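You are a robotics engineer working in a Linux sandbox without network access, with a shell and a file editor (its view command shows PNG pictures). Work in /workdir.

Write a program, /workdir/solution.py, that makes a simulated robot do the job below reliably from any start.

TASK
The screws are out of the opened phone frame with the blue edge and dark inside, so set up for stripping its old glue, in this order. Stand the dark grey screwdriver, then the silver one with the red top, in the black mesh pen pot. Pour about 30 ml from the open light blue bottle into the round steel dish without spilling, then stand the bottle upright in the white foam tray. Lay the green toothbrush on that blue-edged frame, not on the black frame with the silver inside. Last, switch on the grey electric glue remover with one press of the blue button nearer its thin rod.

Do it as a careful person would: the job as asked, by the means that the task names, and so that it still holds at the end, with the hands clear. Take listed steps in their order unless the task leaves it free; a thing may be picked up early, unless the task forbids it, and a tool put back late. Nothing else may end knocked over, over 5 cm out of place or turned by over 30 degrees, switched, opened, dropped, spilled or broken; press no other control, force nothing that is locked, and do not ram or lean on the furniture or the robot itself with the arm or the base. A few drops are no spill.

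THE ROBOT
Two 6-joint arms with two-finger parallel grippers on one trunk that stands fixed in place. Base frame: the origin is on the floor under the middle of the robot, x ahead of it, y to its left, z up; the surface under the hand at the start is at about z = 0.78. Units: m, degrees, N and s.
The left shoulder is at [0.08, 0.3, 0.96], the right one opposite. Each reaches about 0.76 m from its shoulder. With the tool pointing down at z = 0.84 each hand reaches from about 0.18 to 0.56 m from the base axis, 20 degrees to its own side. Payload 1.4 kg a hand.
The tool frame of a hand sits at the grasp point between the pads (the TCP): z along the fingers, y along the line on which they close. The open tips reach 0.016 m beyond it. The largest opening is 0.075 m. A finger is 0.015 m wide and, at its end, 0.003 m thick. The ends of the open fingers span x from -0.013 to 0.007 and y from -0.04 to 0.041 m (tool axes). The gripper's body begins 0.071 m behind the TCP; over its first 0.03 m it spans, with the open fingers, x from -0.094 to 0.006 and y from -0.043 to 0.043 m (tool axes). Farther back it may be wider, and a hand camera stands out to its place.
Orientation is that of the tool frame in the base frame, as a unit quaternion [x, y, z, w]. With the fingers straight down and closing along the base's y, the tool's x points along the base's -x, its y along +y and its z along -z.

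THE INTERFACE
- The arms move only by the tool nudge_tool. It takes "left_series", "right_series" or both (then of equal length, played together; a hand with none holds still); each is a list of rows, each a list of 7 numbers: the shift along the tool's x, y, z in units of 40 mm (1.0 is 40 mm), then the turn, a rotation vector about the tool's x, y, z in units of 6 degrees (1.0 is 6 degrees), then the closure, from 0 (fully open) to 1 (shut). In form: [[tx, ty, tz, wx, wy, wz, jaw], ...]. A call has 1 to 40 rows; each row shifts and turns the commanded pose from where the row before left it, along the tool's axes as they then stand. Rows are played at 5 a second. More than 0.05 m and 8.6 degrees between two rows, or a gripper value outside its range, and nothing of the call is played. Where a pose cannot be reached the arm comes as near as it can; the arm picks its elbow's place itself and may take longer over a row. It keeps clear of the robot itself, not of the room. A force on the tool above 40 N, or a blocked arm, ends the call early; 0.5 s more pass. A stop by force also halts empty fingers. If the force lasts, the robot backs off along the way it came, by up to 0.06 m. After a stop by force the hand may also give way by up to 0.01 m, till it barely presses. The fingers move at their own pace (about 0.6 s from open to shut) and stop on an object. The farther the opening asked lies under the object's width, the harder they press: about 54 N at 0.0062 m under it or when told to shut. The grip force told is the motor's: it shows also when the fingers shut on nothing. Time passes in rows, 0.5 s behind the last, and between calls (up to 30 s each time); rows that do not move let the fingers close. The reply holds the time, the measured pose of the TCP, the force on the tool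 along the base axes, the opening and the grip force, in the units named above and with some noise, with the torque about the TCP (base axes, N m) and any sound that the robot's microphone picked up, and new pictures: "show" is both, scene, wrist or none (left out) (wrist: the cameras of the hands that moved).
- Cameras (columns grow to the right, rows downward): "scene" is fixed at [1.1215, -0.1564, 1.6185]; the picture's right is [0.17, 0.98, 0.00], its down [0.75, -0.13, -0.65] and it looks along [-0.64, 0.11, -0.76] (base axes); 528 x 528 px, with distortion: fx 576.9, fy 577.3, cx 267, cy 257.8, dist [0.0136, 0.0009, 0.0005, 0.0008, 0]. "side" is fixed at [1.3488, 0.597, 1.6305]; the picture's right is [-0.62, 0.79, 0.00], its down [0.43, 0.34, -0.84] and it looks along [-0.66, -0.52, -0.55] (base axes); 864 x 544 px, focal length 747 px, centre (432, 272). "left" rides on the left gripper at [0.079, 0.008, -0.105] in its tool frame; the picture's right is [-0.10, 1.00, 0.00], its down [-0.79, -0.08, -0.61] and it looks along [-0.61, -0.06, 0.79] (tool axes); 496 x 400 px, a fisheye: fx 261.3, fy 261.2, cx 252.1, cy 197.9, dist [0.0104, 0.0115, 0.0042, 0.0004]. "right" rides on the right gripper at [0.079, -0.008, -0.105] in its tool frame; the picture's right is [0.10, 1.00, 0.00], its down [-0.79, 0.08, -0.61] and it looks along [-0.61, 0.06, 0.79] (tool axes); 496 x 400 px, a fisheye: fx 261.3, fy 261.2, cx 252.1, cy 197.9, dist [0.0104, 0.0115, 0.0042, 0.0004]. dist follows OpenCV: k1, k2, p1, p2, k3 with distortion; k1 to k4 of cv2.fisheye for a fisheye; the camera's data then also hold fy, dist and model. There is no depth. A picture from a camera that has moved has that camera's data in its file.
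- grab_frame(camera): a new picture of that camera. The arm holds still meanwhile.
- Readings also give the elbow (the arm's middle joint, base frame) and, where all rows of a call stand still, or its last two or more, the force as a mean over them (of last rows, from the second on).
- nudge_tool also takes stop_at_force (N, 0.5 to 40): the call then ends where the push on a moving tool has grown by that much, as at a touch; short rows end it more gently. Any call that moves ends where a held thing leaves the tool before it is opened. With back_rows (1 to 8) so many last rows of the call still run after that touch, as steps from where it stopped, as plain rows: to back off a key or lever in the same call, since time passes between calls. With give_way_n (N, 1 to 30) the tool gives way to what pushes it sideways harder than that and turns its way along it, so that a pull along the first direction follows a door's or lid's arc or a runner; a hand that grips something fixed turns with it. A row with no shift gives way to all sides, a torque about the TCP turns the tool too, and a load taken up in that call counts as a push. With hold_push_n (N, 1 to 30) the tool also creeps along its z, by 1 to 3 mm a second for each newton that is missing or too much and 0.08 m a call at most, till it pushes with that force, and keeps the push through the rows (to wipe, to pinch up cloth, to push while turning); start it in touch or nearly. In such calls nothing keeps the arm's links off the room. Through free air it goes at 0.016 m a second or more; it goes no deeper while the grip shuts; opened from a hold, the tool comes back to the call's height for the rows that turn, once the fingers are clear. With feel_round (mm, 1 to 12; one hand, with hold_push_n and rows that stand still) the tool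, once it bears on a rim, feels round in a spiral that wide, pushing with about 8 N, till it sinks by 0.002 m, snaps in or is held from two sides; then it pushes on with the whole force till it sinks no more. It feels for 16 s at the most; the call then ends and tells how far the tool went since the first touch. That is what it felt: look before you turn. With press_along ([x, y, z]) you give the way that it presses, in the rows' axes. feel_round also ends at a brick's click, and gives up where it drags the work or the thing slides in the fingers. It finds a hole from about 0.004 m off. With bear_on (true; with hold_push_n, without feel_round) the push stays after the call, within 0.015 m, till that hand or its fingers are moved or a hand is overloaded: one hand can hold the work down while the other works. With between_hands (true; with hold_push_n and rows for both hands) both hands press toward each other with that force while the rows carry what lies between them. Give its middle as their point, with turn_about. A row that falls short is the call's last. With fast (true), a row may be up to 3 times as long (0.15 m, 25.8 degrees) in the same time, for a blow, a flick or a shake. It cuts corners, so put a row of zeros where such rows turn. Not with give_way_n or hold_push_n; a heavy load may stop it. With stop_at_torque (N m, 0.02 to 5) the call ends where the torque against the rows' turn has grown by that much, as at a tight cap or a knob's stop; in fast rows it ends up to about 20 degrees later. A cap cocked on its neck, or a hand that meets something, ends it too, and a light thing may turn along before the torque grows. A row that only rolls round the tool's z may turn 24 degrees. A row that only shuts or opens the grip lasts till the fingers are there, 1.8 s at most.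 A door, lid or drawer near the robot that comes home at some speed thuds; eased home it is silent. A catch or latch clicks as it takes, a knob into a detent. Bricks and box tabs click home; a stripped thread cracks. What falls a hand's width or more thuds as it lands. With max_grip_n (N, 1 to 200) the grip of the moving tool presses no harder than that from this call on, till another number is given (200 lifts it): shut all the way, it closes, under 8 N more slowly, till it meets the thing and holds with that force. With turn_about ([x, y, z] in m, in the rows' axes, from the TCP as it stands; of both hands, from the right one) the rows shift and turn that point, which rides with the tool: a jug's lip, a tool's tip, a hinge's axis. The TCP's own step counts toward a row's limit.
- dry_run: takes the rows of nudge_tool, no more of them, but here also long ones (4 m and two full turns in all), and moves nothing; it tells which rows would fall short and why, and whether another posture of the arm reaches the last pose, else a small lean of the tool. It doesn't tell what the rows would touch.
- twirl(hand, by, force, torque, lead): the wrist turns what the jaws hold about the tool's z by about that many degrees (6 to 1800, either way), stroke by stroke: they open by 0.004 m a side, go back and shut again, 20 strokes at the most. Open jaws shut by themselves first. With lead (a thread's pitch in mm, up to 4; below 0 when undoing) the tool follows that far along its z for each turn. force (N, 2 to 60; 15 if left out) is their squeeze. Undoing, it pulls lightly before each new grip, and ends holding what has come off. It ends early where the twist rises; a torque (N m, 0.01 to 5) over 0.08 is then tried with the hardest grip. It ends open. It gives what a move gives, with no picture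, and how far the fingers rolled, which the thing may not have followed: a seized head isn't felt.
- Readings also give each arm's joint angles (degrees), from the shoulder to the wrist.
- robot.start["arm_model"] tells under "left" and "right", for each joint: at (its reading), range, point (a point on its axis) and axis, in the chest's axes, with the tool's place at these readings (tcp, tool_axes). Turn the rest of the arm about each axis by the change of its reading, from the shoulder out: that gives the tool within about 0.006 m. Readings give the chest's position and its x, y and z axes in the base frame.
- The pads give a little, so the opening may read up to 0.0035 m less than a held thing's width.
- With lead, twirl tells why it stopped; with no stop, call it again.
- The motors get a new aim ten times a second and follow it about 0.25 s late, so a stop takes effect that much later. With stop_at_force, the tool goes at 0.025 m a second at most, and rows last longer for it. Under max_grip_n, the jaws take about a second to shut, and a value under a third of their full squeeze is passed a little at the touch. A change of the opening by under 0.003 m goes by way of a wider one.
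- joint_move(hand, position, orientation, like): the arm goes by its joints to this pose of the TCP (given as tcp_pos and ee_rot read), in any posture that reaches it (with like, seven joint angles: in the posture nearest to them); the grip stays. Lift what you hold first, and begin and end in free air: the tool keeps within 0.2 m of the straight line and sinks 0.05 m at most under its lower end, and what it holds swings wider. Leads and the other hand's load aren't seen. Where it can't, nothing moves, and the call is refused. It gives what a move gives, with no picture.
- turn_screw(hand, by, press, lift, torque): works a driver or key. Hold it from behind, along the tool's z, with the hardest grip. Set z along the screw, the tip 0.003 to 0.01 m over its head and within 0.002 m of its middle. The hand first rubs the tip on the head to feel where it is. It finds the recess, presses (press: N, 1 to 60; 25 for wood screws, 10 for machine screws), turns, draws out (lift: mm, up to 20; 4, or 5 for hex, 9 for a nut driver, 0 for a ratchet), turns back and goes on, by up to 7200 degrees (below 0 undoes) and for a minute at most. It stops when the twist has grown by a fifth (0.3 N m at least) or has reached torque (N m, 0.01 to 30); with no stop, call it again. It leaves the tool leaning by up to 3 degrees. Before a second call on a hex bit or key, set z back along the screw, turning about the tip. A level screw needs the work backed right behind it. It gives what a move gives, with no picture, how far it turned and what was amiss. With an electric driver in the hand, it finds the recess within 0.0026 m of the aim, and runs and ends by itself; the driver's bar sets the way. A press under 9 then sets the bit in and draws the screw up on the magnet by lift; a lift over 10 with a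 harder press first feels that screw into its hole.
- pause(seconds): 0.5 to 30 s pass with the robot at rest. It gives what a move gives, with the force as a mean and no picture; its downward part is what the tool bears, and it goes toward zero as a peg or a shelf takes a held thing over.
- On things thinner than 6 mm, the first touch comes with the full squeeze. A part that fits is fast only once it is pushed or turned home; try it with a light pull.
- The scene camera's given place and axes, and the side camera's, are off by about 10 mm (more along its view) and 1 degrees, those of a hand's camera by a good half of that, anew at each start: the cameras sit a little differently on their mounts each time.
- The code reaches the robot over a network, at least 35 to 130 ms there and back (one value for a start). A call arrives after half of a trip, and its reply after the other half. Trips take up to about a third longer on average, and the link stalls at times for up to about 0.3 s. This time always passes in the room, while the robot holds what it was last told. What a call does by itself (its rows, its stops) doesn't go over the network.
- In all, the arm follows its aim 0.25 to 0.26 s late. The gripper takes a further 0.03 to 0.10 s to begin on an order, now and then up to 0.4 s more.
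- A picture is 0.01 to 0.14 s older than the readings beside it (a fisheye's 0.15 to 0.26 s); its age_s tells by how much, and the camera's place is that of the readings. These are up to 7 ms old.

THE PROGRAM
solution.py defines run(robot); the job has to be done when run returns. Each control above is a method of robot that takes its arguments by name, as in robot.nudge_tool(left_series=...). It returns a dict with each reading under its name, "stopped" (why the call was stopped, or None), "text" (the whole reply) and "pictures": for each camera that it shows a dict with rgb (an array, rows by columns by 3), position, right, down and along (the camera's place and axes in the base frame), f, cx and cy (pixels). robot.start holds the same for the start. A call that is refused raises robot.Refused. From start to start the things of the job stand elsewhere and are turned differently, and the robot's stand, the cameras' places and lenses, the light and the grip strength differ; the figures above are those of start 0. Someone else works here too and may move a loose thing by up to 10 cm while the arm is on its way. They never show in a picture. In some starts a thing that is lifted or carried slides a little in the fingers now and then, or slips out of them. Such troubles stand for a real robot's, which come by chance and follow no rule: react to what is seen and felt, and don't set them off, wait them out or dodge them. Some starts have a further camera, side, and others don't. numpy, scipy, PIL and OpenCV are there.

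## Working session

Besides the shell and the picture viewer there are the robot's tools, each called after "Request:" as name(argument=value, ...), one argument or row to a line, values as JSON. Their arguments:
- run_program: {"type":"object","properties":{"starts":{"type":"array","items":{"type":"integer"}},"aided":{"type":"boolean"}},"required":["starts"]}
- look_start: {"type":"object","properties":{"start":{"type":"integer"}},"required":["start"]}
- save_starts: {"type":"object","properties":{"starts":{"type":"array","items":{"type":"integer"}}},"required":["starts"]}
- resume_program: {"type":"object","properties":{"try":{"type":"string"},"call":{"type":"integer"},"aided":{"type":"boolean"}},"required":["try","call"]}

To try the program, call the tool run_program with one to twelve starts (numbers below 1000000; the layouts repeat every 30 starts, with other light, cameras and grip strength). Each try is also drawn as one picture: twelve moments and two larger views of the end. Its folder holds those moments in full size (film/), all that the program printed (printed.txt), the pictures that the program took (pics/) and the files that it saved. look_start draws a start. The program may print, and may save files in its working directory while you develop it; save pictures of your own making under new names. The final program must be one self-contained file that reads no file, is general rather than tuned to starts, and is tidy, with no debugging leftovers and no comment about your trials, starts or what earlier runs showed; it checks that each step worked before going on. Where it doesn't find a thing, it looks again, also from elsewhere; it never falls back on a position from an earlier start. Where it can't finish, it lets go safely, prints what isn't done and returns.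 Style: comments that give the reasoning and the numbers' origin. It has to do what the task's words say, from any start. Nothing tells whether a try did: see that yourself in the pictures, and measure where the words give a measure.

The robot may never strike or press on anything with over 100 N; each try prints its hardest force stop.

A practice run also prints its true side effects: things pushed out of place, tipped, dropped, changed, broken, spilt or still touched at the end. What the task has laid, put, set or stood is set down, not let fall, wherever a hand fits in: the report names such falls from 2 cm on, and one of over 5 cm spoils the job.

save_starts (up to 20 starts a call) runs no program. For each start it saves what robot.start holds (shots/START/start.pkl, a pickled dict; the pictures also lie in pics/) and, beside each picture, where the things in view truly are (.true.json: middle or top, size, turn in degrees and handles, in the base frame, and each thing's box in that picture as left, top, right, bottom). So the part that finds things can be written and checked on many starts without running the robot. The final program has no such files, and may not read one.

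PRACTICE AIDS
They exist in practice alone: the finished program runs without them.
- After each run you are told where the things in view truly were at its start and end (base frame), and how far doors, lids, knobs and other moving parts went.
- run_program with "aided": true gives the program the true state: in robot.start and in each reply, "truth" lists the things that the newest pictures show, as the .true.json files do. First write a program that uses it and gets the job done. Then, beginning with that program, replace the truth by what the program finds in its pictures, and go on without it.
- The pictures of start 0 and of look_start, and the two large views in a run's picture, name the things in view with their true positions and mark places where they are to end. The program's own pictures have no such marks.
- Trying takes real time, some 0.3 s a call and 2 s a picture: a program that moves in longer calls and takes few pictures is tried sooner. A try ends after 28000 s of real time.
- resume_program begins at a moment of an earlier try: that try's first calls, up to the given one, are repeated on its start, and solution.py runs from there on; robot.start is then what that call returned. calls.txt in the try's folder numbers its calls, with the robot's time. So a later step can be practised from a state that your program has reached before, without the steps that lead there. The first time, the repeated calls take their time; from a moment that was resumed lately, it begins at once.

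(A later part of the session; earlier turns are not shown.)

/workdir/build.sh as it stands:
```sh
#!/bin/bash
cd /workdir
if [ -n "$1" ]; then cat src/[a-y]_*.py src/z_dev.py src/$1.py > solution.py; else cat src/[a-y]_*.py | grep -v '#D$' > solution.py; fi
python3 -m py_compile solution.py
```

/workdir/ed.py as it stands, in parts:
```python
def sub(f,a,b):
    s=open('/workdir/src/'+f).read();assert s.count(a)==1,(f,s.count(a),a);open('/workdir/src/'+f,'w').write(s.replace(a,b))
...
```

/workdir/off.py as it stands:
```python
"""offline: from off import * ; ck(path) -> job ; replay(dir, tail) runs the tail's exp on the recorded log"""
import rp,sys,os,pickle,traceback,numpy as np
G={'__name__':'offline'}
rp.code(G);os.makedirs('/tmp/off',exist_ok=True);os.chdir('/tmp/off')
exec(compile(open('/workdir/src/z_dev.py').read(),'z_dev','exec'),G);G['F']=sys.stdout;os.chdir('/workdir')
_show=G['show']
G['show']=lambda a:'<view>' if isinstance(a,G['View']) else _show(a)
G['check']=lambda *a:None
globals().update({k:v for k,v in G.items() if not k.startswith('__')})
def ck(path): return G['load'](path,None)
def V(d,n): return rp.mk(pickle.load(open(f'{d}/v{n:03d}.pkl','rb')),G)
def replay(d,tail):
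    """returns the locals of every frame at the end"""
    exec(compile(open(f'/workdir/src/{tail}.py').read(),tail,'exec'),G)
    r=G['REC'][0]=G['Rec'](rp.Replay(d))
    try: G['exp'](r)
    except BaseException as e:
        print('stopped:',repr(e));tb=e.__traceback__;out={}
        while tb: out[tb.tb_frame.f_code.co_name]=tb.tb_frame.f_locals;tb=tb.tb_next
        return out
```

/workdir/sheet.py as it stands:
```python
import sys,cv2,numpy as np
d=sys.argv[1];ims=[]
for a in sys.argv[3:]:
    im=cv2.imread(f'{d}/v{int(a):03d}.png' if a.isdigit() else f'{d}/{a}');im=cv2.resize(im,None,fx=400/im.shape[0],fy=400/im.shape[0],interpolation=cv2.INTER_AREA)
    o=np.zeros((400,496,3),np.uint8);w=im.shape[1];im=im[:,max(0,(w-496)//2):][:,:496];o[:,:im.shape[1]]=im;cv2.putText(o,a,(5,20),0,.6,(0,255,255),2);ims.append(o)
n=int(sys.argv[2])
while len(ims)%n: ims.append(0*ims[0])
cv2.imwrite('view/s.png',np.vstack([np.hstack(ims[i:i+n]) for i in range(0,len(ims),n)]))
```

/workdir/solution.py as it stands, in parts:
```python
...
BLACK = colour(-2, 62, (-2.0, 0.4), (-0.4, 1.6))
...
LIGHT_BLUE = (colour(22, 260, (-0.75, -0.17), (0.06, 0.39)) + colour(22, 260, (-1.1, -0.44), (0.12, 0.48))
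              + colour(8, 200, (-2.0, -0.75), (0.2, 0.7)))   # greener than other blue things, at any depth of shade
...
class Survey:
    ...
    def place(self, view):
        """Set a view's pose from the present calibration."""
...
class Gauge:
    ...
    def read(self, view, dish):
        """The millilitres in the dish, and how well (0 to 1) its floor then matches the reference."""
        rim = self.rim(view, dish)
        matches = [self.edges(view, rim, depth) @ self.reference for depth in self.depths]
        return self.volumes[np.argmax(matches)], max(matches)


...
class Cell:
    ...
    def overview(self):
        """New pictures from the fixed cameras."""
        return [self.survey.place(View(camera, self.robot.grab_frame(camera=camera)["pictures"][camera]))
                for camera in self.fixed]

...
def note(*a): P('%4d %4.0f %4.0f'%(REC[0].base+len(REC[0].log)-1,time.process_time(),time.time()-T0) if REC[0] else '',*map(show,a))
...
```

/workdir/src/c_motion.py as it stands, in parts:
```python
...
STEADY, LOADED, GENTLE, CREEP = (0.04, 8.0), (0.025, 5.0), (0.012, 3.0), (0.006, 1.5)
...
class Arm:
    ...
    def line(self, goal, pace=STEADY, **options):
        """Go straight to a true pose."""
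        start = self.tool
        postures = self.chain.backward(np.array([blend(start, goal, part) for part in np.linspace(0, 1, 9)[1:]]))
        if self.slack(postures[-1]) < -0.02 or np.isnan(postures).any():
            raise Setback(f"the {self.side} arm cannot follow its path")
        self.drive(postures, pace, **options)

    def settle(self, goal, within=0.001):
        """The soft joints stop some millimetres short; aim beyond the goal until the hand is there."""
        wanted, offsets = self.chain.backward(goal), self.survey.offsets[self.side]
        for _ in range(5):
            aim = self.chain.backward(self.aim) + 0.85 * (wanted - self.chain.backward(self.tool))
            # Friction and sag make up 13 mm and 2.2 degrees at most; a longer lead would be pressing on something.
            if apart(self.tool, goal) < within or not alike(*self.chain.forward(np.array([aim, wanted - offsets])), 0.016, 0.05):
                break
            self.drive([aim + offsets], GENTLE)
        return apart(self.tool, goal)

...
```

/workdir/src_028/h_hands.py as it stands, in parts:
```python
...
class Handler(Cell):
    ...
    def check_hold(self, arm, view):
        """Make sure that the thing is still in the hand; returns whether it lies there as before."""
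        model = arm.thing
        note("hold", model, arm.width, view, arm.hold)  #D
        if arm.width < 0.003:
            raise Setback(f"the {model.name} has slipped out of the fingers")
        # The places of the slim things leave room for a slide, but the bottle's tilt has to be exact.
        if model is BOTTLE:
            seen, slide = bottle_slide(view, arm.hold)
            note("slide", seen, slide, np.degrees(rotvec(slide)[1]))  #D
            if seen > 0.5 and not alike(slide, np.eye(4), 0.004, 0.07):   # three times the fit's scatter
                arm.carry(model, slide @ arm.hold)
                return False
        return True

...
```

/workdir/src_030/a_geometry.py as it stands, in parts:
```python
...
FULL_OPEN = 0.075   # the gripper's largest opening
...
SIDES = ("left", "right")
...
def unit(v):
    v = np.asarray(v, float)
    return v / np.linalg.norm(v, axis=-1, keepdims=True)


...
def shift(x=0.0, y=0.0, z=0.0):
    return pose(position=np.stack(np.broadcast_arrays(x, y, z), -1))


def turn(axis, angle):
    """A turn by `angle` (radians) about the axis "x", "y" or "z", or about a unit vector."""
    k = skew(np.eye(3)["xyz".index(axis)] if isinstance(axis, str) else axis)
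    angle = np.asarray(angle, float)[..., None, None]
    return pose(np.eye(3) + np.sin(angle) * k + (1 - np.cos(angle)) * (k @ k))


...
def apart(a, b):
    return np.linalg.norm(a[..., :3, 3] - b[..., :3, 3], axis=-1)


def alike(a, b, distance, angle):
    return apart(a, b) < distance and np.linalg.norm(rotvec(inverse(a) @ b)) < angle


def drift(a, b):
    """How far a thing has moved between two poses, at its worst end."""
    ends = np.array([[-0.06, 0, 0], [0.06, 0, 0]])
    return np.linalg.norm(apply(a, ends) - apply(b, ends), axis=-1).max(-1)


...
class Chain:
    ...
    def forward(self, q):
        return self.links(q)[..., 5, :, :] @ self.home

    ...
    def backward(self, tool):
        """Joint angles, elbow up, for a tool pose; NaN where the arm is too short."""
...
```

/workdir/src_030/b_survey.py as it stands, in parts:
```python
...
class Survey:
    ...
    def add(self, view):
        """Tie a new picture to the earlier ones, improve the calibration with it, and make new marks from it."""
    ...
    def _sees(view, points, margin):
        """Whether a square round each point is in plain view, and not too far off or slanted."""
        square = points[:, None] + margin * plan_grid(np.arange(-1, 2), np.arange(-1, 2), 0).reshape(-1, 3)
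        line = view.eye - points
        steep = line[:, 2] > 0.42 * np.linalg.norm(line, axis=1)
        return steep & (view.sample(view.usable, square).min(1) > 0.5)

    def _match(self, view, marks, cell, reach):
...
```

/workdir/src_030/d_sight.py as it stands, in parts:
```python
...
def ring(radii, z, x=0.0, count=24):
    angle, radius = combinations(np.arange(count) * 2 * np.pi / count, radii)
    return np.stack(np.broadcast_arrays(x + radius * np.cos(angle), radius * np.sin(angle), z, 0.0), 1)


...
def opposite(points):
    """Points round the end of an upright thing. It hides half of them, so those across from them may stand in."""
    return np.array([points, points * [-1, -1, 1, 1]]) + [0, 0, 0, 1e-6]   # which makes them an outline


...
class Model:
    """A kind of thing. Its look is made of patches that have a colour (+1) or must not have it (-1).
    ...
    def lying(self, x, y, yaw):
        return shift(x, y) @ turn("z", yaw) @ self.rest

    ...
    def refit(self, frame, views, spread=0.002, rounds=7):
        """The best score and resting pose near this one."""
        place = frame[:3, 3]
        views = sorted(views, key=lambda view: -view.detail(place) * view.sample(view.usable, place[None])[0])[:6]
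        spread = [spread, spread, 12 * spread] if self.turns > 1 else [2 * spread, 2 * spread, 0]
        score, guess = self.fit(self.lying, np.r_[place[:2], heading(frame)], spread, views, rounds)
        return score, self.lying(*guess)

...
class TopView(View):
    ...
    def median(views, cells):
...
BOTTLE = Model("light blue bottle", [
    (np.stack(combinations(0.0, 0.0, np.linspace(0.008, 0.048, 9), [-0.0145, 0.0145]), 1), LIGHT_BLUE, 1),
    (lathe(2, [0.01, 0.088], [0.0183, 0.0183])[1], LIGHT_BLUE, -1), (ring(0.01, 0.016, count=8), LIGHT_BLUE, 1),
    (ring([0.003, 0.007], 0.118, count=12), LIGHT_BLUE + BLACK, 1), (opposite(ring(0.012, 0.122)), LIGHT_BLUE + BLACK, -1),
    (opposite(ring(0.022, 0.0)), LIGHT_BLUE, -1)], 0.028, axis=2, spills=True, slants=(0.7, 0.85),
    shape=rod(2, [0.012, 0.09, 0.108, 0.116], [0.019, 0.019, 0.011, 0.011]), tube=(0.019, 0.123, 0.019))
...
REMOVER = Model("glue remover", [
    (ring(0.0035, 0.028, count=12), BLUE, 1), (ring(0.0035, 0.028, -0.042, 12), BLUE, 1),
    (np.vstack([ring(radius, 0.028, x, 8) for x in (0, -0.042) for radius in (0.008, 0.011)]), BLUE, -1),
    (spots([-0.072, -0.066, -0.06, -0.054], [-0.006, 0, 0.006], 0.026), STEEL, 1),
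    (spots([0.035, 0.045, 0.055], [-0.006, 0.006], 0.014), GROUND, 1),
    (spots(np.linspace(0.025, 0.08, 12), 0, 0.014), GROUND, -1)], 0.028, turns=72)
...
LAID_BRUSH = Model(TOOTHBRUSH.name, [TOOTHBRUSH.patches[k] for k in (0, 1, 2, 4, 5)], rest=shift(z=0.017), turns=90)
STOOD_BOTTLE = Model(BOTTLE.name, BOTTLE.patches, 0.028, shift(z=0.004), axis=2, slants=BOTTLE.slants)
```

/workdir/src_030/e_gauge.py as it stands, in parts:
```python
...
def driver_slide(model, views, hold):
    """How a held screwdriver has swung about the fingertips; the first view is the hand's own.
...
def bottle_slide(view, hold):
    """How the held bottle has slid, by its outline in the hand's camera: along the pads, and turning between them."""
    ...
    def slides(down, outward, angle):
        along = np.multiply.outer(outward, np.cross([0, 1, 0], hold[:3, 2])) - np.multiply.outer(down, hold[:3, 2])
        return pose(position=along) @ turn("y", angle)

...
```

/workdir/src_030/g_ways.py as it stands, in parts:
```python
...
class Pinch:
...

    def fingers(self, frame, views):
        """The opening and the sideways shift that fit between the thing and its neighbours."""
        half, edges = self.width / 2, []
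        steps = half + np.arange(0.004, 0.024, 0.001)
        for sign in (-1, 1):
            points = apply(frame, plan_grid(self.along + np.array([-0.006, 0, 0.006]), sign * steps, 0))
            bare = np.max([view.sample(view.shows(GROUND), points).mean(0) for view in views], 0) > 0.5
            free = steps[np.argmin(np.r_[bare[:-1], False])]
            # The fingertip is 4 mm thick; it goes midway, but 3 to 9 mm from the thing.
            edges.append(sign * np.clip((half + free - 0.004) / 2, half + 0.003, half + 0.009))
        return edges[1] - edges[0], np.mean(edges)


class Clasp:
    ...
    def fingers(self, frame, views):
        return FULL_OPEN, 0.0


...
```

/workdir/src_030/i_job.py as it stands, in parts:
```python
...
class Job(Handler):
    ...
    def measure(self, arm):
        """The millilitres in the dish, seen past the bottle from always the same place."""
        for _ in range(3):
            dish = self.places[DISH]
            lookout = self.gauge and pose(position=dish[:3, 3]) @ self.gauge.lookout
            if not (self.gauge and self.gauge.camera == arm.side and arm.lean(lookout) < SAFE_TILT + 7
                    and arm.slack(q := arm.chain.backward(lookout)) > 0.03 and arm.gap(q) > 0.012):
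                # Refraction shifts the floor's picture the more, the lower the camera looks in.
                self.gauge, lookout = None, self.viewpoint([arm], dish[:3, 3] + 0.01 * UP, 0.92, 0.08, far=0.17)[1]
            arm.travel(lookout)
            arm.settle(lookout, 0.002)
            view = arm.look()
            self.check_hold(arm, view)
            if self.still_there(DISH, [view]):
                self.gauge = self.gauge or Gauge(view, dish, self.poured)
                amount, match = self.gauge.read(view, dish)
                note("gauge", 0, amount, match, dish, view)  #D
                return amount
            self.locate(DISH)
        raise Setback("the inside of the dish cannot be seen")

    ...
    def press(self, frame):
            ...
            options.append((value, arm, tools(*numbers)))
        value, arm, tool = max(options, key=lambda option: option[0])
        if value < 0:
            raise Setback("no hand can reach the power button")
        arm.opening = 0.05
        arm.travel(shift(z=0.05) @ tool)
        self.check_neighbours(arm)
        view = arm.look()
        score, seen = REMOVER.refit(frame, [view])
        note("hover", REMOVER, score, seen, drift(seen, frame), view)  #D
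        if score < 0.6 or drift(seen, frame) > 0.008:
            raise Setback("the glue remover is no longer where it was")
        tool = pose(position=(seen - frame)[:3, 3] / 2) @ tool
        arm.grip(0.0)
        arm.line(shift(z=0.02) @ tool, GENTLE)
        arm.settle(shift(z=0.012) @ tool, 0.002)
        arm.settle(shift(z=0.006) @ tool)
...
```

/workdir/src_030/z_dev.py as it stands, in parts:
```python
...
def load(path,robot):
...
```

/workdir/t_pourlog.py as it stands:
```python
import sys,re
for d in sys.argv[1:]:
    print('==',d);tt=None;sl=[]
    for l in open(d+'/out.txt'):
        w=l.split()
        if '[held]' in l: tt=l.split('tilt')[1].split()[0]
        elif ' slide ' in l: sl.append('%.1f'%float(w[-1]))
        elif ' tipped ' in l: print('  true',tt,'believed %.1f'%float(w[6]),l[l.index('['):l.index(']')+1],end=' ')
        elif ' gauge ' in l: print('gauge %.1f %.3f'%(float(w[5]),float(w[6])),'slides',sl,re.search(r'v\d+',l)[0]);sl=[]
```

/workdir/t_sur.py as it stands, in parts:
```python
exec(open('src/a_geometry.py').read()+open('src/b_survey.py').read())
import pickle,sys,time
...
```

```bash
cd /workdir; cat > t_fit.py <<'E'
from off import *
import glob
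out=[]
for d in sys.argv[1:]:
    job=ck(d+'/ck_2.pkl');S=job.survey;log=pickle.load(open(d+'/log.pkl','rb'));done=set()
    for f in sorted(glob.glob(d+'/v*.pkl')):
        t=pickle.load(open(f,'rb'))
        if t[0] not in SIDES or t[2].tobytes() in done: continue
        done.add(t[2].tobytes())
        v=V(d,int(f[-7:-4]));n=int(S._sees(v,S.marks,0.012).sum())
        S._match(v,range(len(S.marks)),cell=0.0013,reach=14)
        ms=[m for (w,m) in S.sightings if w is v]
        e=np.array([np.degrees(np.linalg.norm(S.sightings[v,m]-unit((S.marks[m]-v.eye)@v.frame[:3,:3]))) for m in ms])
        for m in ms: del S.sightings[v,m]
        q=np.degrees(S.chains[t[0]].backward(t[2]))
        out.append((d,f[-8:-4],n,len(ms),int((e<1).sum()),np.median(e) if len(e) else -1,q))
pickle.dump(out,open('/tmp/fit_%d.pkl'%os.getpid(),'wb'))
E
rm -f /tmp/fit_*.pkl; (python3 t_fit.py runs/030_start{45,53,60,62} runs/029_start{45,46,51,53} & python3 t_fit.py runs/030_start{67,69,80,87} runs/029_start{54,55,57,58}; wait); python3 - <<'E'
import pickle,glob,numpy as np
o=sum((pickle.load(open(f,'rb')) for f in glob.glob('/tmp/fit_*.pkl')),[])
print(len(o));r=np.array([x[4]/max(x[2],1) for x in o]);print(np.percentile(r,[0,1,2,5,10,50,90]).round(2), np.percentile([x[2] for x in o],[0,1,5,50]))
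for k in np.argsort(r)[:22]: x=o[k];print(x[0][5:],*x[1:5],'%.2f'%x[5],x[6].round(0))
E
```

```text
1309
[0.   0.   0.   0.   0.06 0.26 0.41] [ 0.   0.   5.4 96. ]
029_start58 v053 0 0 0 -1.00 [ 49.  15. 150. -51. 153.  27.]
029_start58 v046 0 0 0 -1.00 [ 45.  -9. 140. -21. 149.  24.]
029_start58 v106 7 2 0 5.67 [ 8. 58. 62.  1. 85. -1.]
029_start58 v031 0 0 0 -1.00 [ 46.   5. 146. -25. 147.  32.]
029_start58 v024 1 1 0 1.79 [ 43.  -9. 131.   2. 144.  28.]
030_start45 v024 42 28 0 2.00 [15. 56. 63. 47. 98. 28.]
029_start46 v038 0 0 0 -1.00 [ 17.  14. 120. -30.  41.  -4.]
029_start46 v045 0 0 0 -1.00 [ 14.  30. 131. -56.  39.  -5.]
029_start46 v157 18 4 0 1.25 [ 0. 67. 28. 36. 88. -0.]
029_start51 v031 1 0 0 -1.00 [ 48.   6. 145. -27. 145.  27.]
029_start51 v046 0 0 0 -1.00 [ 45.  -8. 136. -14. 145.  25.]
029_start51 v053 0 0 0 -1.00 [ 49.  12. 147. -42. 149.  29.]
030_start53 v028 0 0 0 -1.00 [ 45. -11. 134.  -4. 154.  30.]
029_start46 v161 11 7 0 3.99 [ 0. 66. 41. 23. 89.  0.]
030_start53 v045 21 4 0 1.41 [  4.  30.  95.   6. 125.  31.]
030_start53 v033 0 0 0 -1.00 [ 49.   6. 150. -30. 158.  36.]
030_start67 v059 0 0 0 -1.00 [ 54.  15. 140. -37. 141.  22.]
030_start67 v102 0 0 0 -1.00 [ 53.   2. 131. -23. 142.   9.]
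030_start69 v010 0 0 0 -1.00 [ 44.  16. 121. -39. 148.   8.]
030_start69 v015 0 0 0 -1.00 [ 48.  34. 130. -64. 152.   9.]
030_start69 v028 0 0 0 -1.00 [ 39.   5. 127. -29. 123.   5.]
030_start69 v033 0 0 0 -1.00 [ 41.  22. 142. -60. 124.   5.]
```

```bash
cd /workdir; python3 - <<'E'
import pickle,glob,numpy as np
o=sum((pickle.load(open(f,'rb')) for f in glob.glob('/tmp/fit_*.pkl')),[])
o=[x for x in o if x[2]>=40];print(len(o))
r=np.array([x[4]/x[2] for x in o])
for k in np.argsort(r)[:16]: x=o[k];print(x[0][5:],*x[1:5],'%.2f'%x[5],x[6].round(0))
print();r=np.array([x[5] for x in o])
for k in np.argsort(-r)[:10]: x=o[k];print(x[0][5:],*x[1:5],'%.2f'%x[5],x[6].round(0))
E
```

```text
1099
030_start45 v024 42 28 0 2.00 [15. 56. 63. 47. 98. 28.]
029_start57 v086 66 30 1 1.90 [13. 49. 76.  3. 65. 33.]
029_start55 v028 66 10 1 3.27 [ 25.  17. 118.  22. 112.  42.]
029_start57 v128 65 27 1 1.83 [13. 49. 77.  2. 65. 33.]
029_start57 v103 62 28 1 1.75 [13. 49. 77.  2. 64. 33.]
029_start57 v094 60 26 1 1.65 [13. 49. 76.  2. 64. 33.]
030_start53 v076 90 4 2 0.88 [ 20.  54.  28.  66. 113.  80.]
030_start62 v093 74 29 2 2.02 [45. 56. 51. 51. 98. 13.]
029_start57 v112 67 29 2 1.89 [13. 49. 76.  3. 65. 33.]
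029_start57 v078 66 30 2 1.95 [13. 50. 76.  3. 65. 33.]
029_start57 v120 64 27 2 1.83 [13. 49. 76.  2. 65. 33.]
029_start57 v007 63 10 2 3.26 [ 17.  -2. 146.   6.  87.   2.]
030_start87 v060 53 25 2 1.72 [ 26.  53.  72.   4. 129. -34.]
030_start87 v067 52 25 2 1.85 [ 26.  54.  71.   5. 129. -34.]
029_start55 v138 50 22 2 1.83 [ 8. 52. 75.  2. 50. 25.]
029_start55 v130 50 23 2 1.86 [ 8. 52. 74.  3. 50. 25.]

029_start55 v028 66 10 1 3.27 [ 25.  17. 118.  22. 112.  42.]
029_start57 v007 63 10 2 3.26 [ 17.  -2. 146.   6.  87.   2.]
029_start45 v006 53 15 4 3.20 [ 12.  27. 115.  35.  78. -66.]
030_start69 v053 53 15 4 3.17 [ 23.  35. 103. -19. 114. -33.]
030_start69 v082 52 17 4 2.98 [ 23.  35. 103. -19. 114. -33.]
029_start53 v097 42 12 2 2.96 [ 27.  45.  96. -29. 112.  73.]
030_start69 v075 52 16 4 2.80 [ 23.  35. 103. -20. 114. -33.]
029_start53 v007 109 33 7 2.60 [ 22.  -2. 144.  11. 109.  35.]
029_start53 v133 44 10 2 2.51 [ 30.  46.  92. -27. 114.  75.]
030_start87 v007 63 11 4 2.48 [ 16.  -3. 146.   5.  87.   1.]
```

```bash
cd /workdir; grep -h "hover glue" runs/0{24,25,27,28,29,30}_start*/out.txt | awk '{print $7, $12}' | sort -n | head -12 | tr '\n' ';'; echo; for t in "dark grey" "silver" "green" "light"; do echo $t; grep -h "hover $t" runs/0{27,28,29,30}_start*/out.txt | sed 's/.*hover [a-z ]*//' | awk '{print $1, $6}' | sort -n | head -6 | tr '\n' ';'; echo; done; python3 sheet.py runs/030_start45 2 146 149
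```

```text
0.5647 0.0035;0.6239 0.0046;0.8669 0.0008;0.9703 0.0018;0.9736 0.0015;0.9741 0.0019;0.9746 0.0017;0.9756 0.0011;0.9782 0.0020;0.9784 0.0021;0.9794 0.0006;0.9794 0.0017;
dark grey
0.2101 0.0011;0.7095 0.0036;0.7183 0.0011;0.8632 0.0031;0.8674 0.0056;0.8676 0.0053;
silver
0.8904 0.0026;0.9393 0.0025;0.9413 0.0026;0.9457 0.0037;0.9643 0.0018;0.9643 0.0050;
green
0.9245 0.0033;0.9302 0.0016;0.9317 0.0028;0.9348 0.0058;0.9352 0.0033;0.9363 0.0027;
light
0.8048 0.0028;0.8097 0.0162;0.8233 0.0036;0.8359 0.0018;0.8447 0.0058;0.8664 0.0144;
```

View /workdir/view/s.png

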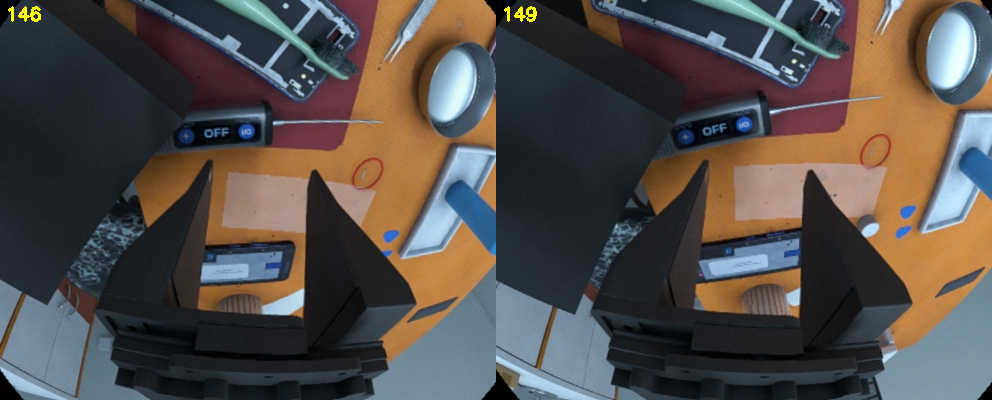

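```bash
cd /workdir; PYTHONPATH=. python3 - <<'E'
from ed import *
sub('d_sight.py','''STOOD_BOTTLE = Model(BOTTLE.name, BOTTLE.patches, 0.028, shift(z=0.004), axis=2, slants=BOTTLE.slants)
''','''STOOD_BOTTLE = Model(BOTTLE.name, BOTTLE.patches, 0.028, shift(z=0.004), axis=2, slants=BOTTLE.slants)
# The remover from just above its power button, where its rear end can be out of sight.
BUTTONS = Model(REMOVER.name, REMOVER.patches[:3] + REMOVER.patches[4:], 0.028, turns=72)
''')
sub('i_job.py','REMOVER.refit(frame, [view])','BUTTONS.refit(frame, [view])')
E
python3 - <<'E'
from off import *
import glob,re
for f in sorted(glob.glob('runs/030_start*/out.txt')):
    last=None
    for l in open(f):
        m=re.search(r'locate glue remover \S+ \((\S+) (\S+) \S+ \|(\S+)\)',l)
        if m: last=REMOVER.lying(float(m[1])/1000,float(m[2])/1000,np.radians(float(m[3])))
        m=re.search(r'hover glue.*<v(\d+)',l)
        if m:
            v=V(f[:-8],int(m[1]));s,fr=BUTTONS.refit(last,[v]);print(f,'%.2f %.4f'%(s,drift(fr,last)),['%.2f'%BUTTONS.refit(shift(*d)@last,[v])[0] for d in ((.02,0),(0,.02),(-.042,0),(.042,0))])
E
```

```text
runs/030_start45/out.txt 0.77 0.0037 ['0.17', '0.16', '0.20', '0.18']
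runs/030_start45/out.txt 0.74 0.0032 ['0.18', '0.16', '0.20', '0.18']
runs/030_start53/out.txt 0.97 0.0012 ['0.35', '0.20', '0.18', '0.28']
runs/030_start60/out.txt 0.98 0.0007 ['0.28', '0.19', '0.25', '0.27']
runs/030_start62/out.txt 0.98 0.0011 ['0.26', '0.97', '0.17', '0.28']
runs/030_start67/out.txt 0.98 0.0004 ['0.32', '0.19', '0.25', '0.28']
runs/030_start69/out.txt 0.97 0.0024 ['0.30', '0.15', '0.23', '0.28']
runs/030_start80/out.txt 0.98 0.0021 ['0.31', '0.97', '0.17', '0.28']
runs/030_start87/out.txt 0.98 0.0015 ['0.26', '0.20', '0.17', '0.28']
```

```bash
cd /workdir; ./build.sh; wc solution.py; awk 'length>120{print FILENAME":"FNR": "length": "$0}' solution.py | cut -c1-220; python3 - <<'E'
import ast,re,collections
src=open('/workdir/solution.py').read();t=ast.parse(src)
names=collections.Counter(re.findall(r'[A-Za-z_]\w*',re.sub(r'#.*','',src)))
defs=set()
for n in ast.walk(t):
    if isinstance(n,(ast.FunctionDef,ast.ClassDef)): defs.add(n.name)
    if isinstance(n,ast.Name) and isinstance(n.ctx,ast.Store): defs.add(n.id)
    if isinstance(n,ast.Attribute) and isinstance(n.ctx,ast.Store): defs.add(n.attr)
    if isinstance(n,ast.alias): defs.add((n.asname or n.name).split('.')[0])
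print('once:',[d for d in defs if names[d]<2])
for f in ast.walk(t):
    if isinstance(f,ast.FunctionDef):
        st={n.id for n in ast.walk(f) if isinstance(n,ast.Name) and isinstance(n.ctx,ast.Store)}|{a.arg for a in f.args.args}
        ld={n.id for n in ast.walk(f) if isinstance(n,ast.Name) and isinstance(n.ctx,ast.Load)}
        if st-ld-{'_','self'}: print(f.name,st-ld-{'_','self'})
import builtins
allst=defs|{a.arg for f in ast.walk(t) if isinstance(f,(ast.FunctionDef,ast.Lambda)) for a in f.args.args+([f.args.vararg] if f.args.vararg else [])+([f.args.kwarg] if f.args.kwarg else [])}|{h.name for h in ast.walk(t) if isinstance(h,ast.ExceptHandler)}
print('undefined:',{n.id for n in ast.walk(t) if isinstance(n,ast.Name)}-allst-set(dir(builtins)))
E
head -12 solution.py
```

```text
  2188  14462 118500 solution.py
solution.py:874: 129:             if apart(self.tool, goal) < within or not alike(*self.chain.forward(np.array([aim, wanted - offsets])), 0.016, 0.05):
solution.py:1153: 123:     (ring([0.003, 0.007], 0.118, count=12), LIGHT_BLUE + BLACK, 1), (opposite(ring(0.012, 0.122)), LIGHT_BLUE + BLACK, -1),
solution.py:1243: 125:         radius, slope = np.interp(z, [0.09, 0.102, 0.105, 0.106], [0.0182, 0.012, 0.0112, 0.0086]), 0.52 * (0.09 < z < 0.105)
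solution.py:1260: 121:         bottles = view.tool @ shift(y=numbers[3]) @ slides(*numbers[:3]) @ turn(hold[:3, :3] @ toward, numbers[4]) @ hold
solution.py:1866: 124:         slide = bottle_slide(view, arm.hold) if model is BOTTLE else driver_slide(model, [view, *self.overview()], arm.hold)
solution.py:1930: 122:                     arm.line(shift(z=0.04 if arm.thing else 0.01) @ arm.tool @ shift(z=0 if arm.thing else -0.04), GENTLE)
solution.py:2060: 122:             if turns and self.poured > 5:   # a reckoning, which stands only if the dish has to be gauged from a new place
once: []
fingers {'views', 'frame'}
measure {'match'}
undefined: set()
from contextlib import contextmanager

import cv2
import numpy as np
from scipy import ndimage, sparse
from scipy.optimize import differential_evolution
from scipy.sparse import csgraph
from scipy.sparse.linalg import spsolve
from scipy.spatial.transform import Rotation

BENCH = 0.78        # height of the work surface, from the robot's description
FULL_OPEN = 0.075   # the gripper's largest opening
```

```bash
cd /workdir; grep -h " gauge " runs/0{27,28,29,30}_start*/out.txt | awk '{print $7, $6}' | sort -n | awk '{a[NR]=$0} END{for(i=1;i<=8;i++)printf "%s; ",a[i]; print ""; print a[int(NR*.1)],a[int(NR/2)],NR}'; python3 t_pourlog.py runs/030_start* runs/029_start* | cut -c1-230
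```

```text
0.9471 16.5594; 0.9531 17.9139; 0.9540 19.2759; 0.9561 17.9139; 0.9575 17.4616; 0.9580 19.2759; 0.9594 10.7935; 0.9598 20.1880; 
0.9693 27.1344 0.9820 26.1974 261
== runs/030_start45
gauge 0.0 1.000 slides ['-0.9', '-0.1'] v066
  true 80 believed 82.8 [0.006 0.008 0.088] gauge 0.0 0.999 slides ['-1.5', '-4.3'] v073
  true 81 believed 81.8 [0.005 0.006 0.089] gauge 0.3 1.000 slides ['0.5', '-0.4'] v080
  true 84 believed 85.0 [0.005 0.006 0.088] gauge 3.3 1.000 slides ['0.1', '-0.4'] v087
  true 88 believed 88.5 [0.005 0.006 0.089] gauge 10.8 0.982 slides ['0.6', '-2.1'] v094
  true 89 believed 92.0 [0.005 0.005 0.089] gauge 18.4 0.969 slides ['-1.0', '-5.9'] v101
  true 87 believed 88.5 [0.005 0.006 0.087] gauge 20.2 0.965 slides ['0.5', '-0.6'] v108
  true 89 believed 90.5 [0.005 0.006 0.088] gauge 23.4 0.981 slides ['0.5', '-0.9'] v115
  true 90 believed 91.8 [0.005 0.003 0.089] gauge 28.1 0.994 slides ['0.7', '-0.7'] v122
== runs/030_start53
gauge 0.0 1.000 slides ['-2.6', '1.0'] v048
  true 85 believed 83.1 [-0.002  0.011  0.088] gauge 0.7 0.999 slides ['1.0', '1.3'] v055
  true 88 believed 86.4 [-0.002  0.01   0.081] gauge 23.4 0.960 slides ['1.5', '0.8'] v062
  true 90 believed 87.7 [-0.001  0.011  0.083] gauge 28.5 0.977 slides ['2.2', '0.9'] v069
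== runs/030_start60
gauge 0.0 1.000 slides ['-0.1', '0.6'] v048
  true 83 believed 83.1 [-0.002  0.01   0.092] gauge 5.3 1.000 slides ['0.5', '0.3'] v055
  true 87 believed 87.2 [-0.002  0.01   0.09 ] gauge 8.2 0.961 slides ['-0.1', '0.1'] v062
  true 91 believed 90.8 [-0.001  0.009  0.094] gauge 30.4 0.974 slides ['0.1', '0.0'] v069
== runs/030_start62
gauge 0.0 1.000 slides ['-0.5', '1.5'] v050
  true 83 believed 82.9 [ 0.004 -0.009  0.086] gauge 2.2 1.000 slides ['-0.4', '1.0'] v057
  true 86 believed 86.3 [ 0.003 -0.01   0.086] gauge 9.5 0.984 slides ['1.3', '0.7'] v064
  true 90 believed 89.9 [ 0.004 -0.009  0.084] gauge 27.1 0.977 slides ['-0.1', '0.0'] v071
  true 91 believed 90.5 [ 0.005 -0.009  0.084] gauge 32.3 0.970 slides ['-0.0', '0.3'] v078
== runs/030_start67
gauge 0.0 1.000 slides ['-0.5', '1.9'] v123
  true 84 believed 83.1 [ 0.002 -0.008  0.087] gauge 0.0 1.000 slides ['0.5', '1.9'] v130
  true 87 believed 86.7 [ 0.004 -0.009  0.087] gauge 17.5 0.967 slides ['0.3', '2.2'] v137
  true 90 believed 89.2 [ 0.003 -0.008  0.088] gauge 25.7 0.987 slides ['0.4', '1.9'] v144
  true 91 believed 89.9 [ 0.004 -0.008  0.089] gauge 31.4 0.983 slides ['0.7', '2.0'] v151
== runs/030_start69
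gauge 0.0 1.000 slides ['-0.1', '-0.0'] v055
  true 83 believed 82.7 [ 0.005 -0.009  0.089] gauge 0.0 0.999 slides ['0.5', '0.2', '0.1'] v063
  true 86 believed 86.2 [ 0.004 -0.009  0.084] gauge 9.5 0.996 slides ['0.2', '-0.3'] v070
  true 90 believed 89.6 [ 0.004 -0.008  0.084] gauge 26.7 0.992 slides ['0.8', '0.4'] v077
  true 90 believed 90.1 [ 0.004 -0.01   0.082] gauge 30.0 0.988 slides ['0.6', '0.4'] v084
== runs/030_start80
gauge 0.0 1.000 slides ['-1.2', '-0.5'] v059
  true 83 believed 82.9 [ 0.003 -0.011  0.086] gauge 0.0 0.999 slides ['0.4', '-0.9'] v066
  true 86 believed 86.2 [ 0.003 -0.01   0.078] gauge 9.9 0.988 slides ['0.6', '-0.9'] v073
  true 90 believed 89.8 [ 0.004 -0.008  0.078] gauge 26.7 0.990 slides ['0.7', '-1.0'] v080
  true 90 believed 90.3 [ 0.005 -0.009  0.077] gauge 26.2 0.991 slides ['0.1', '-0.8'] v087
  true 92 believed 92.1 [ 0.004 -0.008  0.078] gauge 34.3 0.980 slides ['-0.3', '-1.0'] v094
== runs/030_start87
gauge 0.0 1.000 slides ['-1.2', '-0.2'] v048
  true 82 believed 82.8 [-0.003  0.01   0.089] gauge 0.3 1.000 slides ['0.3', '0.1'] v055
  true 86 believed 86.6 [-0.003  0.008  0.086] gauge 9.5 0.993 slides ['0.4', '0.2'] v062
  true 90 believed 90.3 [-0.002  0.008  0.089] gauge 28.5 0.982 slides ['0.6', '-0.2'] v069
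== runs/029_start45
gauge 0.0 1.000 slides ['0.7', '0.5'] v135
  true 84 believed 83.2 [0.005 0.008 0.095] gauge 0.0 1.000 slides ['1.6', '0.9'] v143
  true 87 believed 86.7 [0.005 0.006 0.096] gauge 14.8 0.976 slides ['2.0', '0.9'] v151
  true 90 believed 91.1 [0.004 0.006 0.096] gauge 22.9 0.988 slides ['1.2', '-0.7', '-3.4'] v160
  true 89 believed 92.7 [0.005 0.007 0.096] gauge 24.8 0.986 slides ['-2.9', '-2.6'] v168
  true 91 believed 94.0 [0.004 0.007 0.096] gauge 27.1 0.984 slides ['-1.9', '-3.0'] v176
  true 83 believed 88.6 [0.004 0.007 0.097] gauge 27.6 0.986 slides ['-5.9', '-2.7', '-4.7'] v185
== runs/029_start46
gauge 0.0 1.000 slides ['-1.4', '0.8'] v084
  true 84 believed 83.1 [-0.003  0.015  0.095] gauge 2.9 1.000 slides ['1.3', '-0.0'] v092
  true 85 believed 86.4 [-0.002  0.013  0.096] gauge 8.7 0.990 slides ['0.1', '-0.3'] v100
  true 89 believed 90.0 [-0.002  0.014  0.094] gauge 23.9 0.974 slides ['-0.6', '-0.5'] v108
  true 88 believed 91.2 [-0.001  0.014  0.095] gauge 25.3 0.976 slides ['0.8', '-6.2'] v116
  true 86 believed 87.4 [-0.     0.014  0.095] gauge 25.3 0.978 slides ['0.3', '0.2'] v124
  true 86 believed 89.2 [-0.001  0.015  0.096] gauge 24.3 0.980 slides ['-1.0', '-4.3'] v132
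  true 86 believed 87.4 [-0.001  0.015  0.095] gauge 24.3 0.980 slides ['-1.8', '-0.3'] v140
  true 87 believed 89.2 [-0.001  0.014  0.096] gauge 24.8 0.982 slides ['-0.6', '-0.4'] v148
  true 89 believed 90.8 [0.    0.015 0.098] gauge 26.2 0.974 slides ['-1.3', '-0.2'] v156
== runs/029_start51
gauge 0.0 1.000 slides ['-1.0', '0.7'] v069
  true 83 believed 82.9 [-0.003  0.01   0.1  ] gauge 5.7 0.997 slides ['0.7', '-0.3'] v077
  true 86 believed 86.3 [-0.003  0.011  0.098] gauge 10.8 0.959 slides ['0.1', '-5.1'] v085
  true 84 believed 84.8 [-0.002  0.01   0.099] gauge 10.8 0.972 slides ['0.6', '0.8'] v093
  true 87 believed 88.2 [-0.002  0.01   0.1  ] gauge 15.2 0.969 slides ['0.4', '0.1'] v101
  true 88 believed 89.0 [-0.002  0.011  0.1  ] gauge 19.7 0.981 slides ['-2.6', '-0.1', '0.5'] v110
  true 90 believed 91.1 [-0.003  0.01   0.1  ] gauge 27.6 0.987 slides ['-0.1', '-0.8'] v118
== runs/029_start53
gauge 0.0 1.000 slides ['0.5', '1.7'] v056
  true 82 believed 82.7 [ 0.004 -0.011  0.089] gauge 0.0 0.998 slides ['1.0', '1.1'] v064
  true 85 believed 86.1 [ 0.004 -0.01   0.077] gauge 1.1 0.999 slides ['1.1', '1.6', '0.2', '-0.7', '0.9', '0.3'] v091
  true 82 believed 82.7 [ 0.005 -0.01   0.088] gauge 0.0 0.997 slides ['1.6', '-0.6'] v099
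  true 85 believed 86.3 [ 0.005 -0.01   0.082] gauge 0.0 0.997 slides ['1.8', '-0.6'] v107
  true 89 believed 89.5 [ 0.005 -0.008  0.08 ] gauge 22.5 0.970 slides ['1.1', '3.1', '-0.7'] v121
  true 91 believed 91.4 [-0.003  0.01   0.091] gauge 30.0 1.000 slides ['1.2', '0.9', '-0.5', '0.6'] v139
== runs/029_start54
gauge 0.0 1.000 slides ['-0.9', '-0.2'] v056
  true 83 believed 82.9 [ 0.003 -0.011  0.087] gauge 0.3 1.000 slides ['0.5', '-0.3'] v064
  true 84 believed 86.2 [ 0.002 -0.01   0.078] gauge 1.1 1.000 slides ['-1.3', '-2.5'] v072
  true 88 believed 89.7 [ 0.003 -0.008  0.076] gauge 17.5 0.962 slides ['-1.5', '-2.2'] v080
  true 87 believed 86.5 [ 0.005 -0.008  0.08 ] gauge 19.3 0.958 slides ['-6.7', '1.1', '-3.3'] v089
  true 86 believed 89.0 [ 0.004 -0.008  0.078] gauge 17.9 0.953 slides ['-2.7', '-3.3'] v097
  true 88 believed 92.0 [ 0.004 -0.007  0.076] gauge 20.2 0.960 slides ['-2.9', '-4.0'] v105
  true 90 believed 90.8 [ 0.004 -0.007  0.076] gauge 29.0 0.984 slides ['-0.9', '-0.2'] v113
== runs/029_start55
gauge 0.0 1.000 slides ['0.3', '2.3'] v092
  true 81 believed 83.2 [-0.003  0.01   0.088] gauge 4.9 0.999 slides ['-0.2', '-1.5'] v100
  true 82 believed 86.5 [-0.004  0.01   0.089] gauge 6.6 0.999 slides ['-2.3', '-5.0'] v108
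  true 82 believed 85.4 [-0.002  0.009  0.089] gauge 7.4 0.998 slides ['-0.8', '-1.1'] v116
  true 86 believed 89.3 [-0.002  0.01   0.091] gauge 9.9 0.982 slides ['-1.5', '-0.4'] v124
  true 89 believed 92.7 [-0.001  0.008  0.09 ] gauge 25.7 0.975 slides ['-1.9', '-1.0'] v132
  true 90 believed 93.8 [-0.002  0.009  0.091] gauge 30.4 0.974 slides ['-2.6', '0.8'] v140
== runs/029_start57
gauge 0.0 1.000 slides ['-1.0', '0.4'] v056
  true 83 believed 82.8 [-0.003  0.01   0.087] gauge 4.5 0.999 slides ['1.3', '0.4'] v064
  true 86 believed 86.3 [-0.004  0.009  0.086] gauge 9.5 0.980 slides ['-0.5', '0.7'] v072
  true 90 believed 89.8 [-0.003  0.009  0.086] gauge 25.7 0.969 slides ['0.6', '-0.3'] v080
  true 89 believed 91.1 [-0.003  0.009  0.086] gauge 25.7 0.972 slides ['-1.6', '-3.1'] v088
  true 87 believed 92.6 [-0.003  0.009  0.086] gauge 25.7 0.974 slides ['-3.6', '-2.7'] v096
  true 89 believed 90.8 [-0.003  0.009  0.084] gauge 25.3 0.974 slides ['-4.1', '-0.4', '0.2'] v105
  true 87 believed 88.6 [-0.004  0.01   0.088] gauge 25.7 0.970 slides ['-4.2', '-0.9', '-0.4'] v114
  true 89 believed 90.4 [-0.004  0.01   0.086] gauge 25.3 0.969 slides ['-0.4', '0.4'] v122
  true 91 believed 92.3 [-0.003  0.01   0.085] gauge 29.5 0.968 slides ['-0.1', '-0.1'] v130
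== runs/029_start58
gauge 0.0 1.000 slides ['-0.3', '1.5'] v069
  true 84 believed 82.9 [ 0.005 -0.009  0.085] gauge 0.0 1.000 slides ['-0.3', '1.0'] v077
  true 87 believed 86.3 [ 0.005 -0.01   0.084] gauge 19.3 0.954 slides ['0.3', '1.1'] v085
  true 89 believed 88.6 [ 0.006 -0.008  0.085] gauge 23.4 0.972 slides ['1.0', '1.1'] v093
  true 91 believed 90.0 [ 0.004 -0.008  0.084] gauge 30.9 0.974 slides ['0.9', '0.7'] v101
```

```bash
cd /workdir; PYTHONPATH=. python3 - <<'E'
from ed import *
sub('a_geometry.py','from contextlib import contextmanager\n','''"""Sets a repair bench up for stripping the old glue from a phone frame.

The program first calibrates its cameras and arms against each other on the bench's own texture, and
maps what stands in the way. Each thing is then found by fitting a small model of its colours to the
pictures. Each grasp is planned together with what the thing has to do afterwards. Every step is
checked in new pictures; after a setback the hands are cleared, and the step begins again.
"""
from contextlib import contextmanager
''')
sub('c_motion.py','''            # Friction and sag make up 13 mm and 2.2 degrees at most; a longer lead would be pressing on something.
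            if apart(self.tool, goal) < within or not alike(*self.chain.forward(np.array([aim, wanted - offsets])), 0.016, 0.05):
                break
''','''            # Friction and sag make up 13 mm and 2.2 degrees at most; a longer lead would be pressing on something.
            pressing = not alike(self.chain.forward(aim), self.chain.forward(wanted - offsets), 0.016, 0.05)
            if pressing or apart(self.tool, goal) < within:
                break
''')
sub('d_sight.py','''    (ring([0.003, 0.007], 0.118, count=12), LIGHT_BLUE + BLACK, 1), (opposite(ring(0.012, 0.122)), LIGHT_BLUE + BLACK, -1),
    (opposite(ring(0.022, 0.0)), LIGHT_BLUE, -1)], 0.028, axis=2, spills=True, slants=(0.7, 0.85),
''','''    (ring([0.003, 0.007], 0.118, count=12), LIGHT_BLUE + BLACK, 1),
    (opposite(ring(0.012, 0.122)), LIGHT_BLUE + BLACK, -1),
    (opposite(ring(0.022, 0.0)), LIGHT_BLUE, -1)], 0.028, axis=2, spills=True, slants=(0.7, 0.85),
''')
sub('e_gauge.py','''        radius, slope = np.interp(z, [0.09, 0.102, 0.105, 0.106], [0.0182, 0.012, 0.0112, 0.0086]), 0.52 * (0.09 < z < 0.105)
''','''        radius = np.interp(z, [0.09, 0.102, 0.105, 0.106], [0.0182, 0.012, 0.0112, 0.0086])
        slope = 0.52 * (0.09 < z < 0.105)
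''')
sub('e_gauge.py','''        bottles = view.tool @ shift(y=numbers[3]) @ slides(*numbers[:3]) @ turn(hold[:3, :3] @ toward, numbers[4]) @ hold
''','''        wobble = turn(hold[:3, :3] @ toward, numbers[4])
        bottles = view.tool @ shift(y=numbers[3]) @ slides(*numbers[:3]) @ wobble @ hold
''')
sub('h_hands.py','''        slide = bottle_slide(view, arm.hold) if model is BOTTLE else driver_slide(model, [view, *self.overview()], arm.hold)
''','''        if model is BOTTLE:
            slide = bottle_slide(view, arm.hold)
        else:
            slide = driver_slide(model, [view, *self.overview()], arm.hold)
''')
sub('h_hands.py','''                try:
                    arm.line(shift(z=0.04 if arm.thing else 0.01) @ arm.tool @ shift(z=0 if arm.thing else -0.04), GENTLE)
''','''                # A load is lifted; empty fingers are drawn back along themselves, off whatever lies between them.
                up, back = (0.04, 0.0) if arm.thing else (0.01, 0.04)
                try:
                    arm.line(shift(z=up) @ arm.tool @ shift(z=-back), GENTLE)
''')
sub('i_job.py','''            if turns and self.poured > 5:   # a reckoning, which stands only if the dish has to be gauged from a new place
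''','''            # A reckoning, which stands only if the dish has to be gauged from a new place.
            if turns and self.poured > 5:
''')
sub('i_job.py','''                note("gauge", 0, amount, match, dish, view)  #D
                return amount
''','''                note("gauge", 0, amount, match, dish, view)  #D
                if match > 0.85:   # at the right depth the floor matches by about 0.95 or more
                    return amount
''')
sub('g_ways.py','''    def fingers(self, frame, views):
        return FULL_OPEN, 0.0''','''    def fingers(self, _frame, _views):
        """The bottle stands free, so the hand opens fully and needs no shift."""
        return FULL_OPEN, 0.0''')
E
./build.sh; awk 'length>120{print FILENAME":"FNR": "length}' solution.py; grep -n "note(\|check(\|traceback\|#D" solution.py; grep -n -i "start\b.*#\|#.*\(start\|trial\|run \|runs\|tried\|tries\|layout\|earlier\|practice\)" solution.py | cut -c1-170
```

```text
690:# Two corners of the beam that carries the arms, with the berth that the robot gives it (by dry runs).
1131:# All sizes are measured in close pictures of the things. The screwdrivers' x runs toward the tip,
1850:        # Along its line of sight it can be a centimetre off, and the two earlier ones stand.
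1974:        self.upset = False   # whether the last thing tried has gone wrong
2074:            # A bottle that holds enough has begun to run by 100 degrees, and is empty at 112.
```

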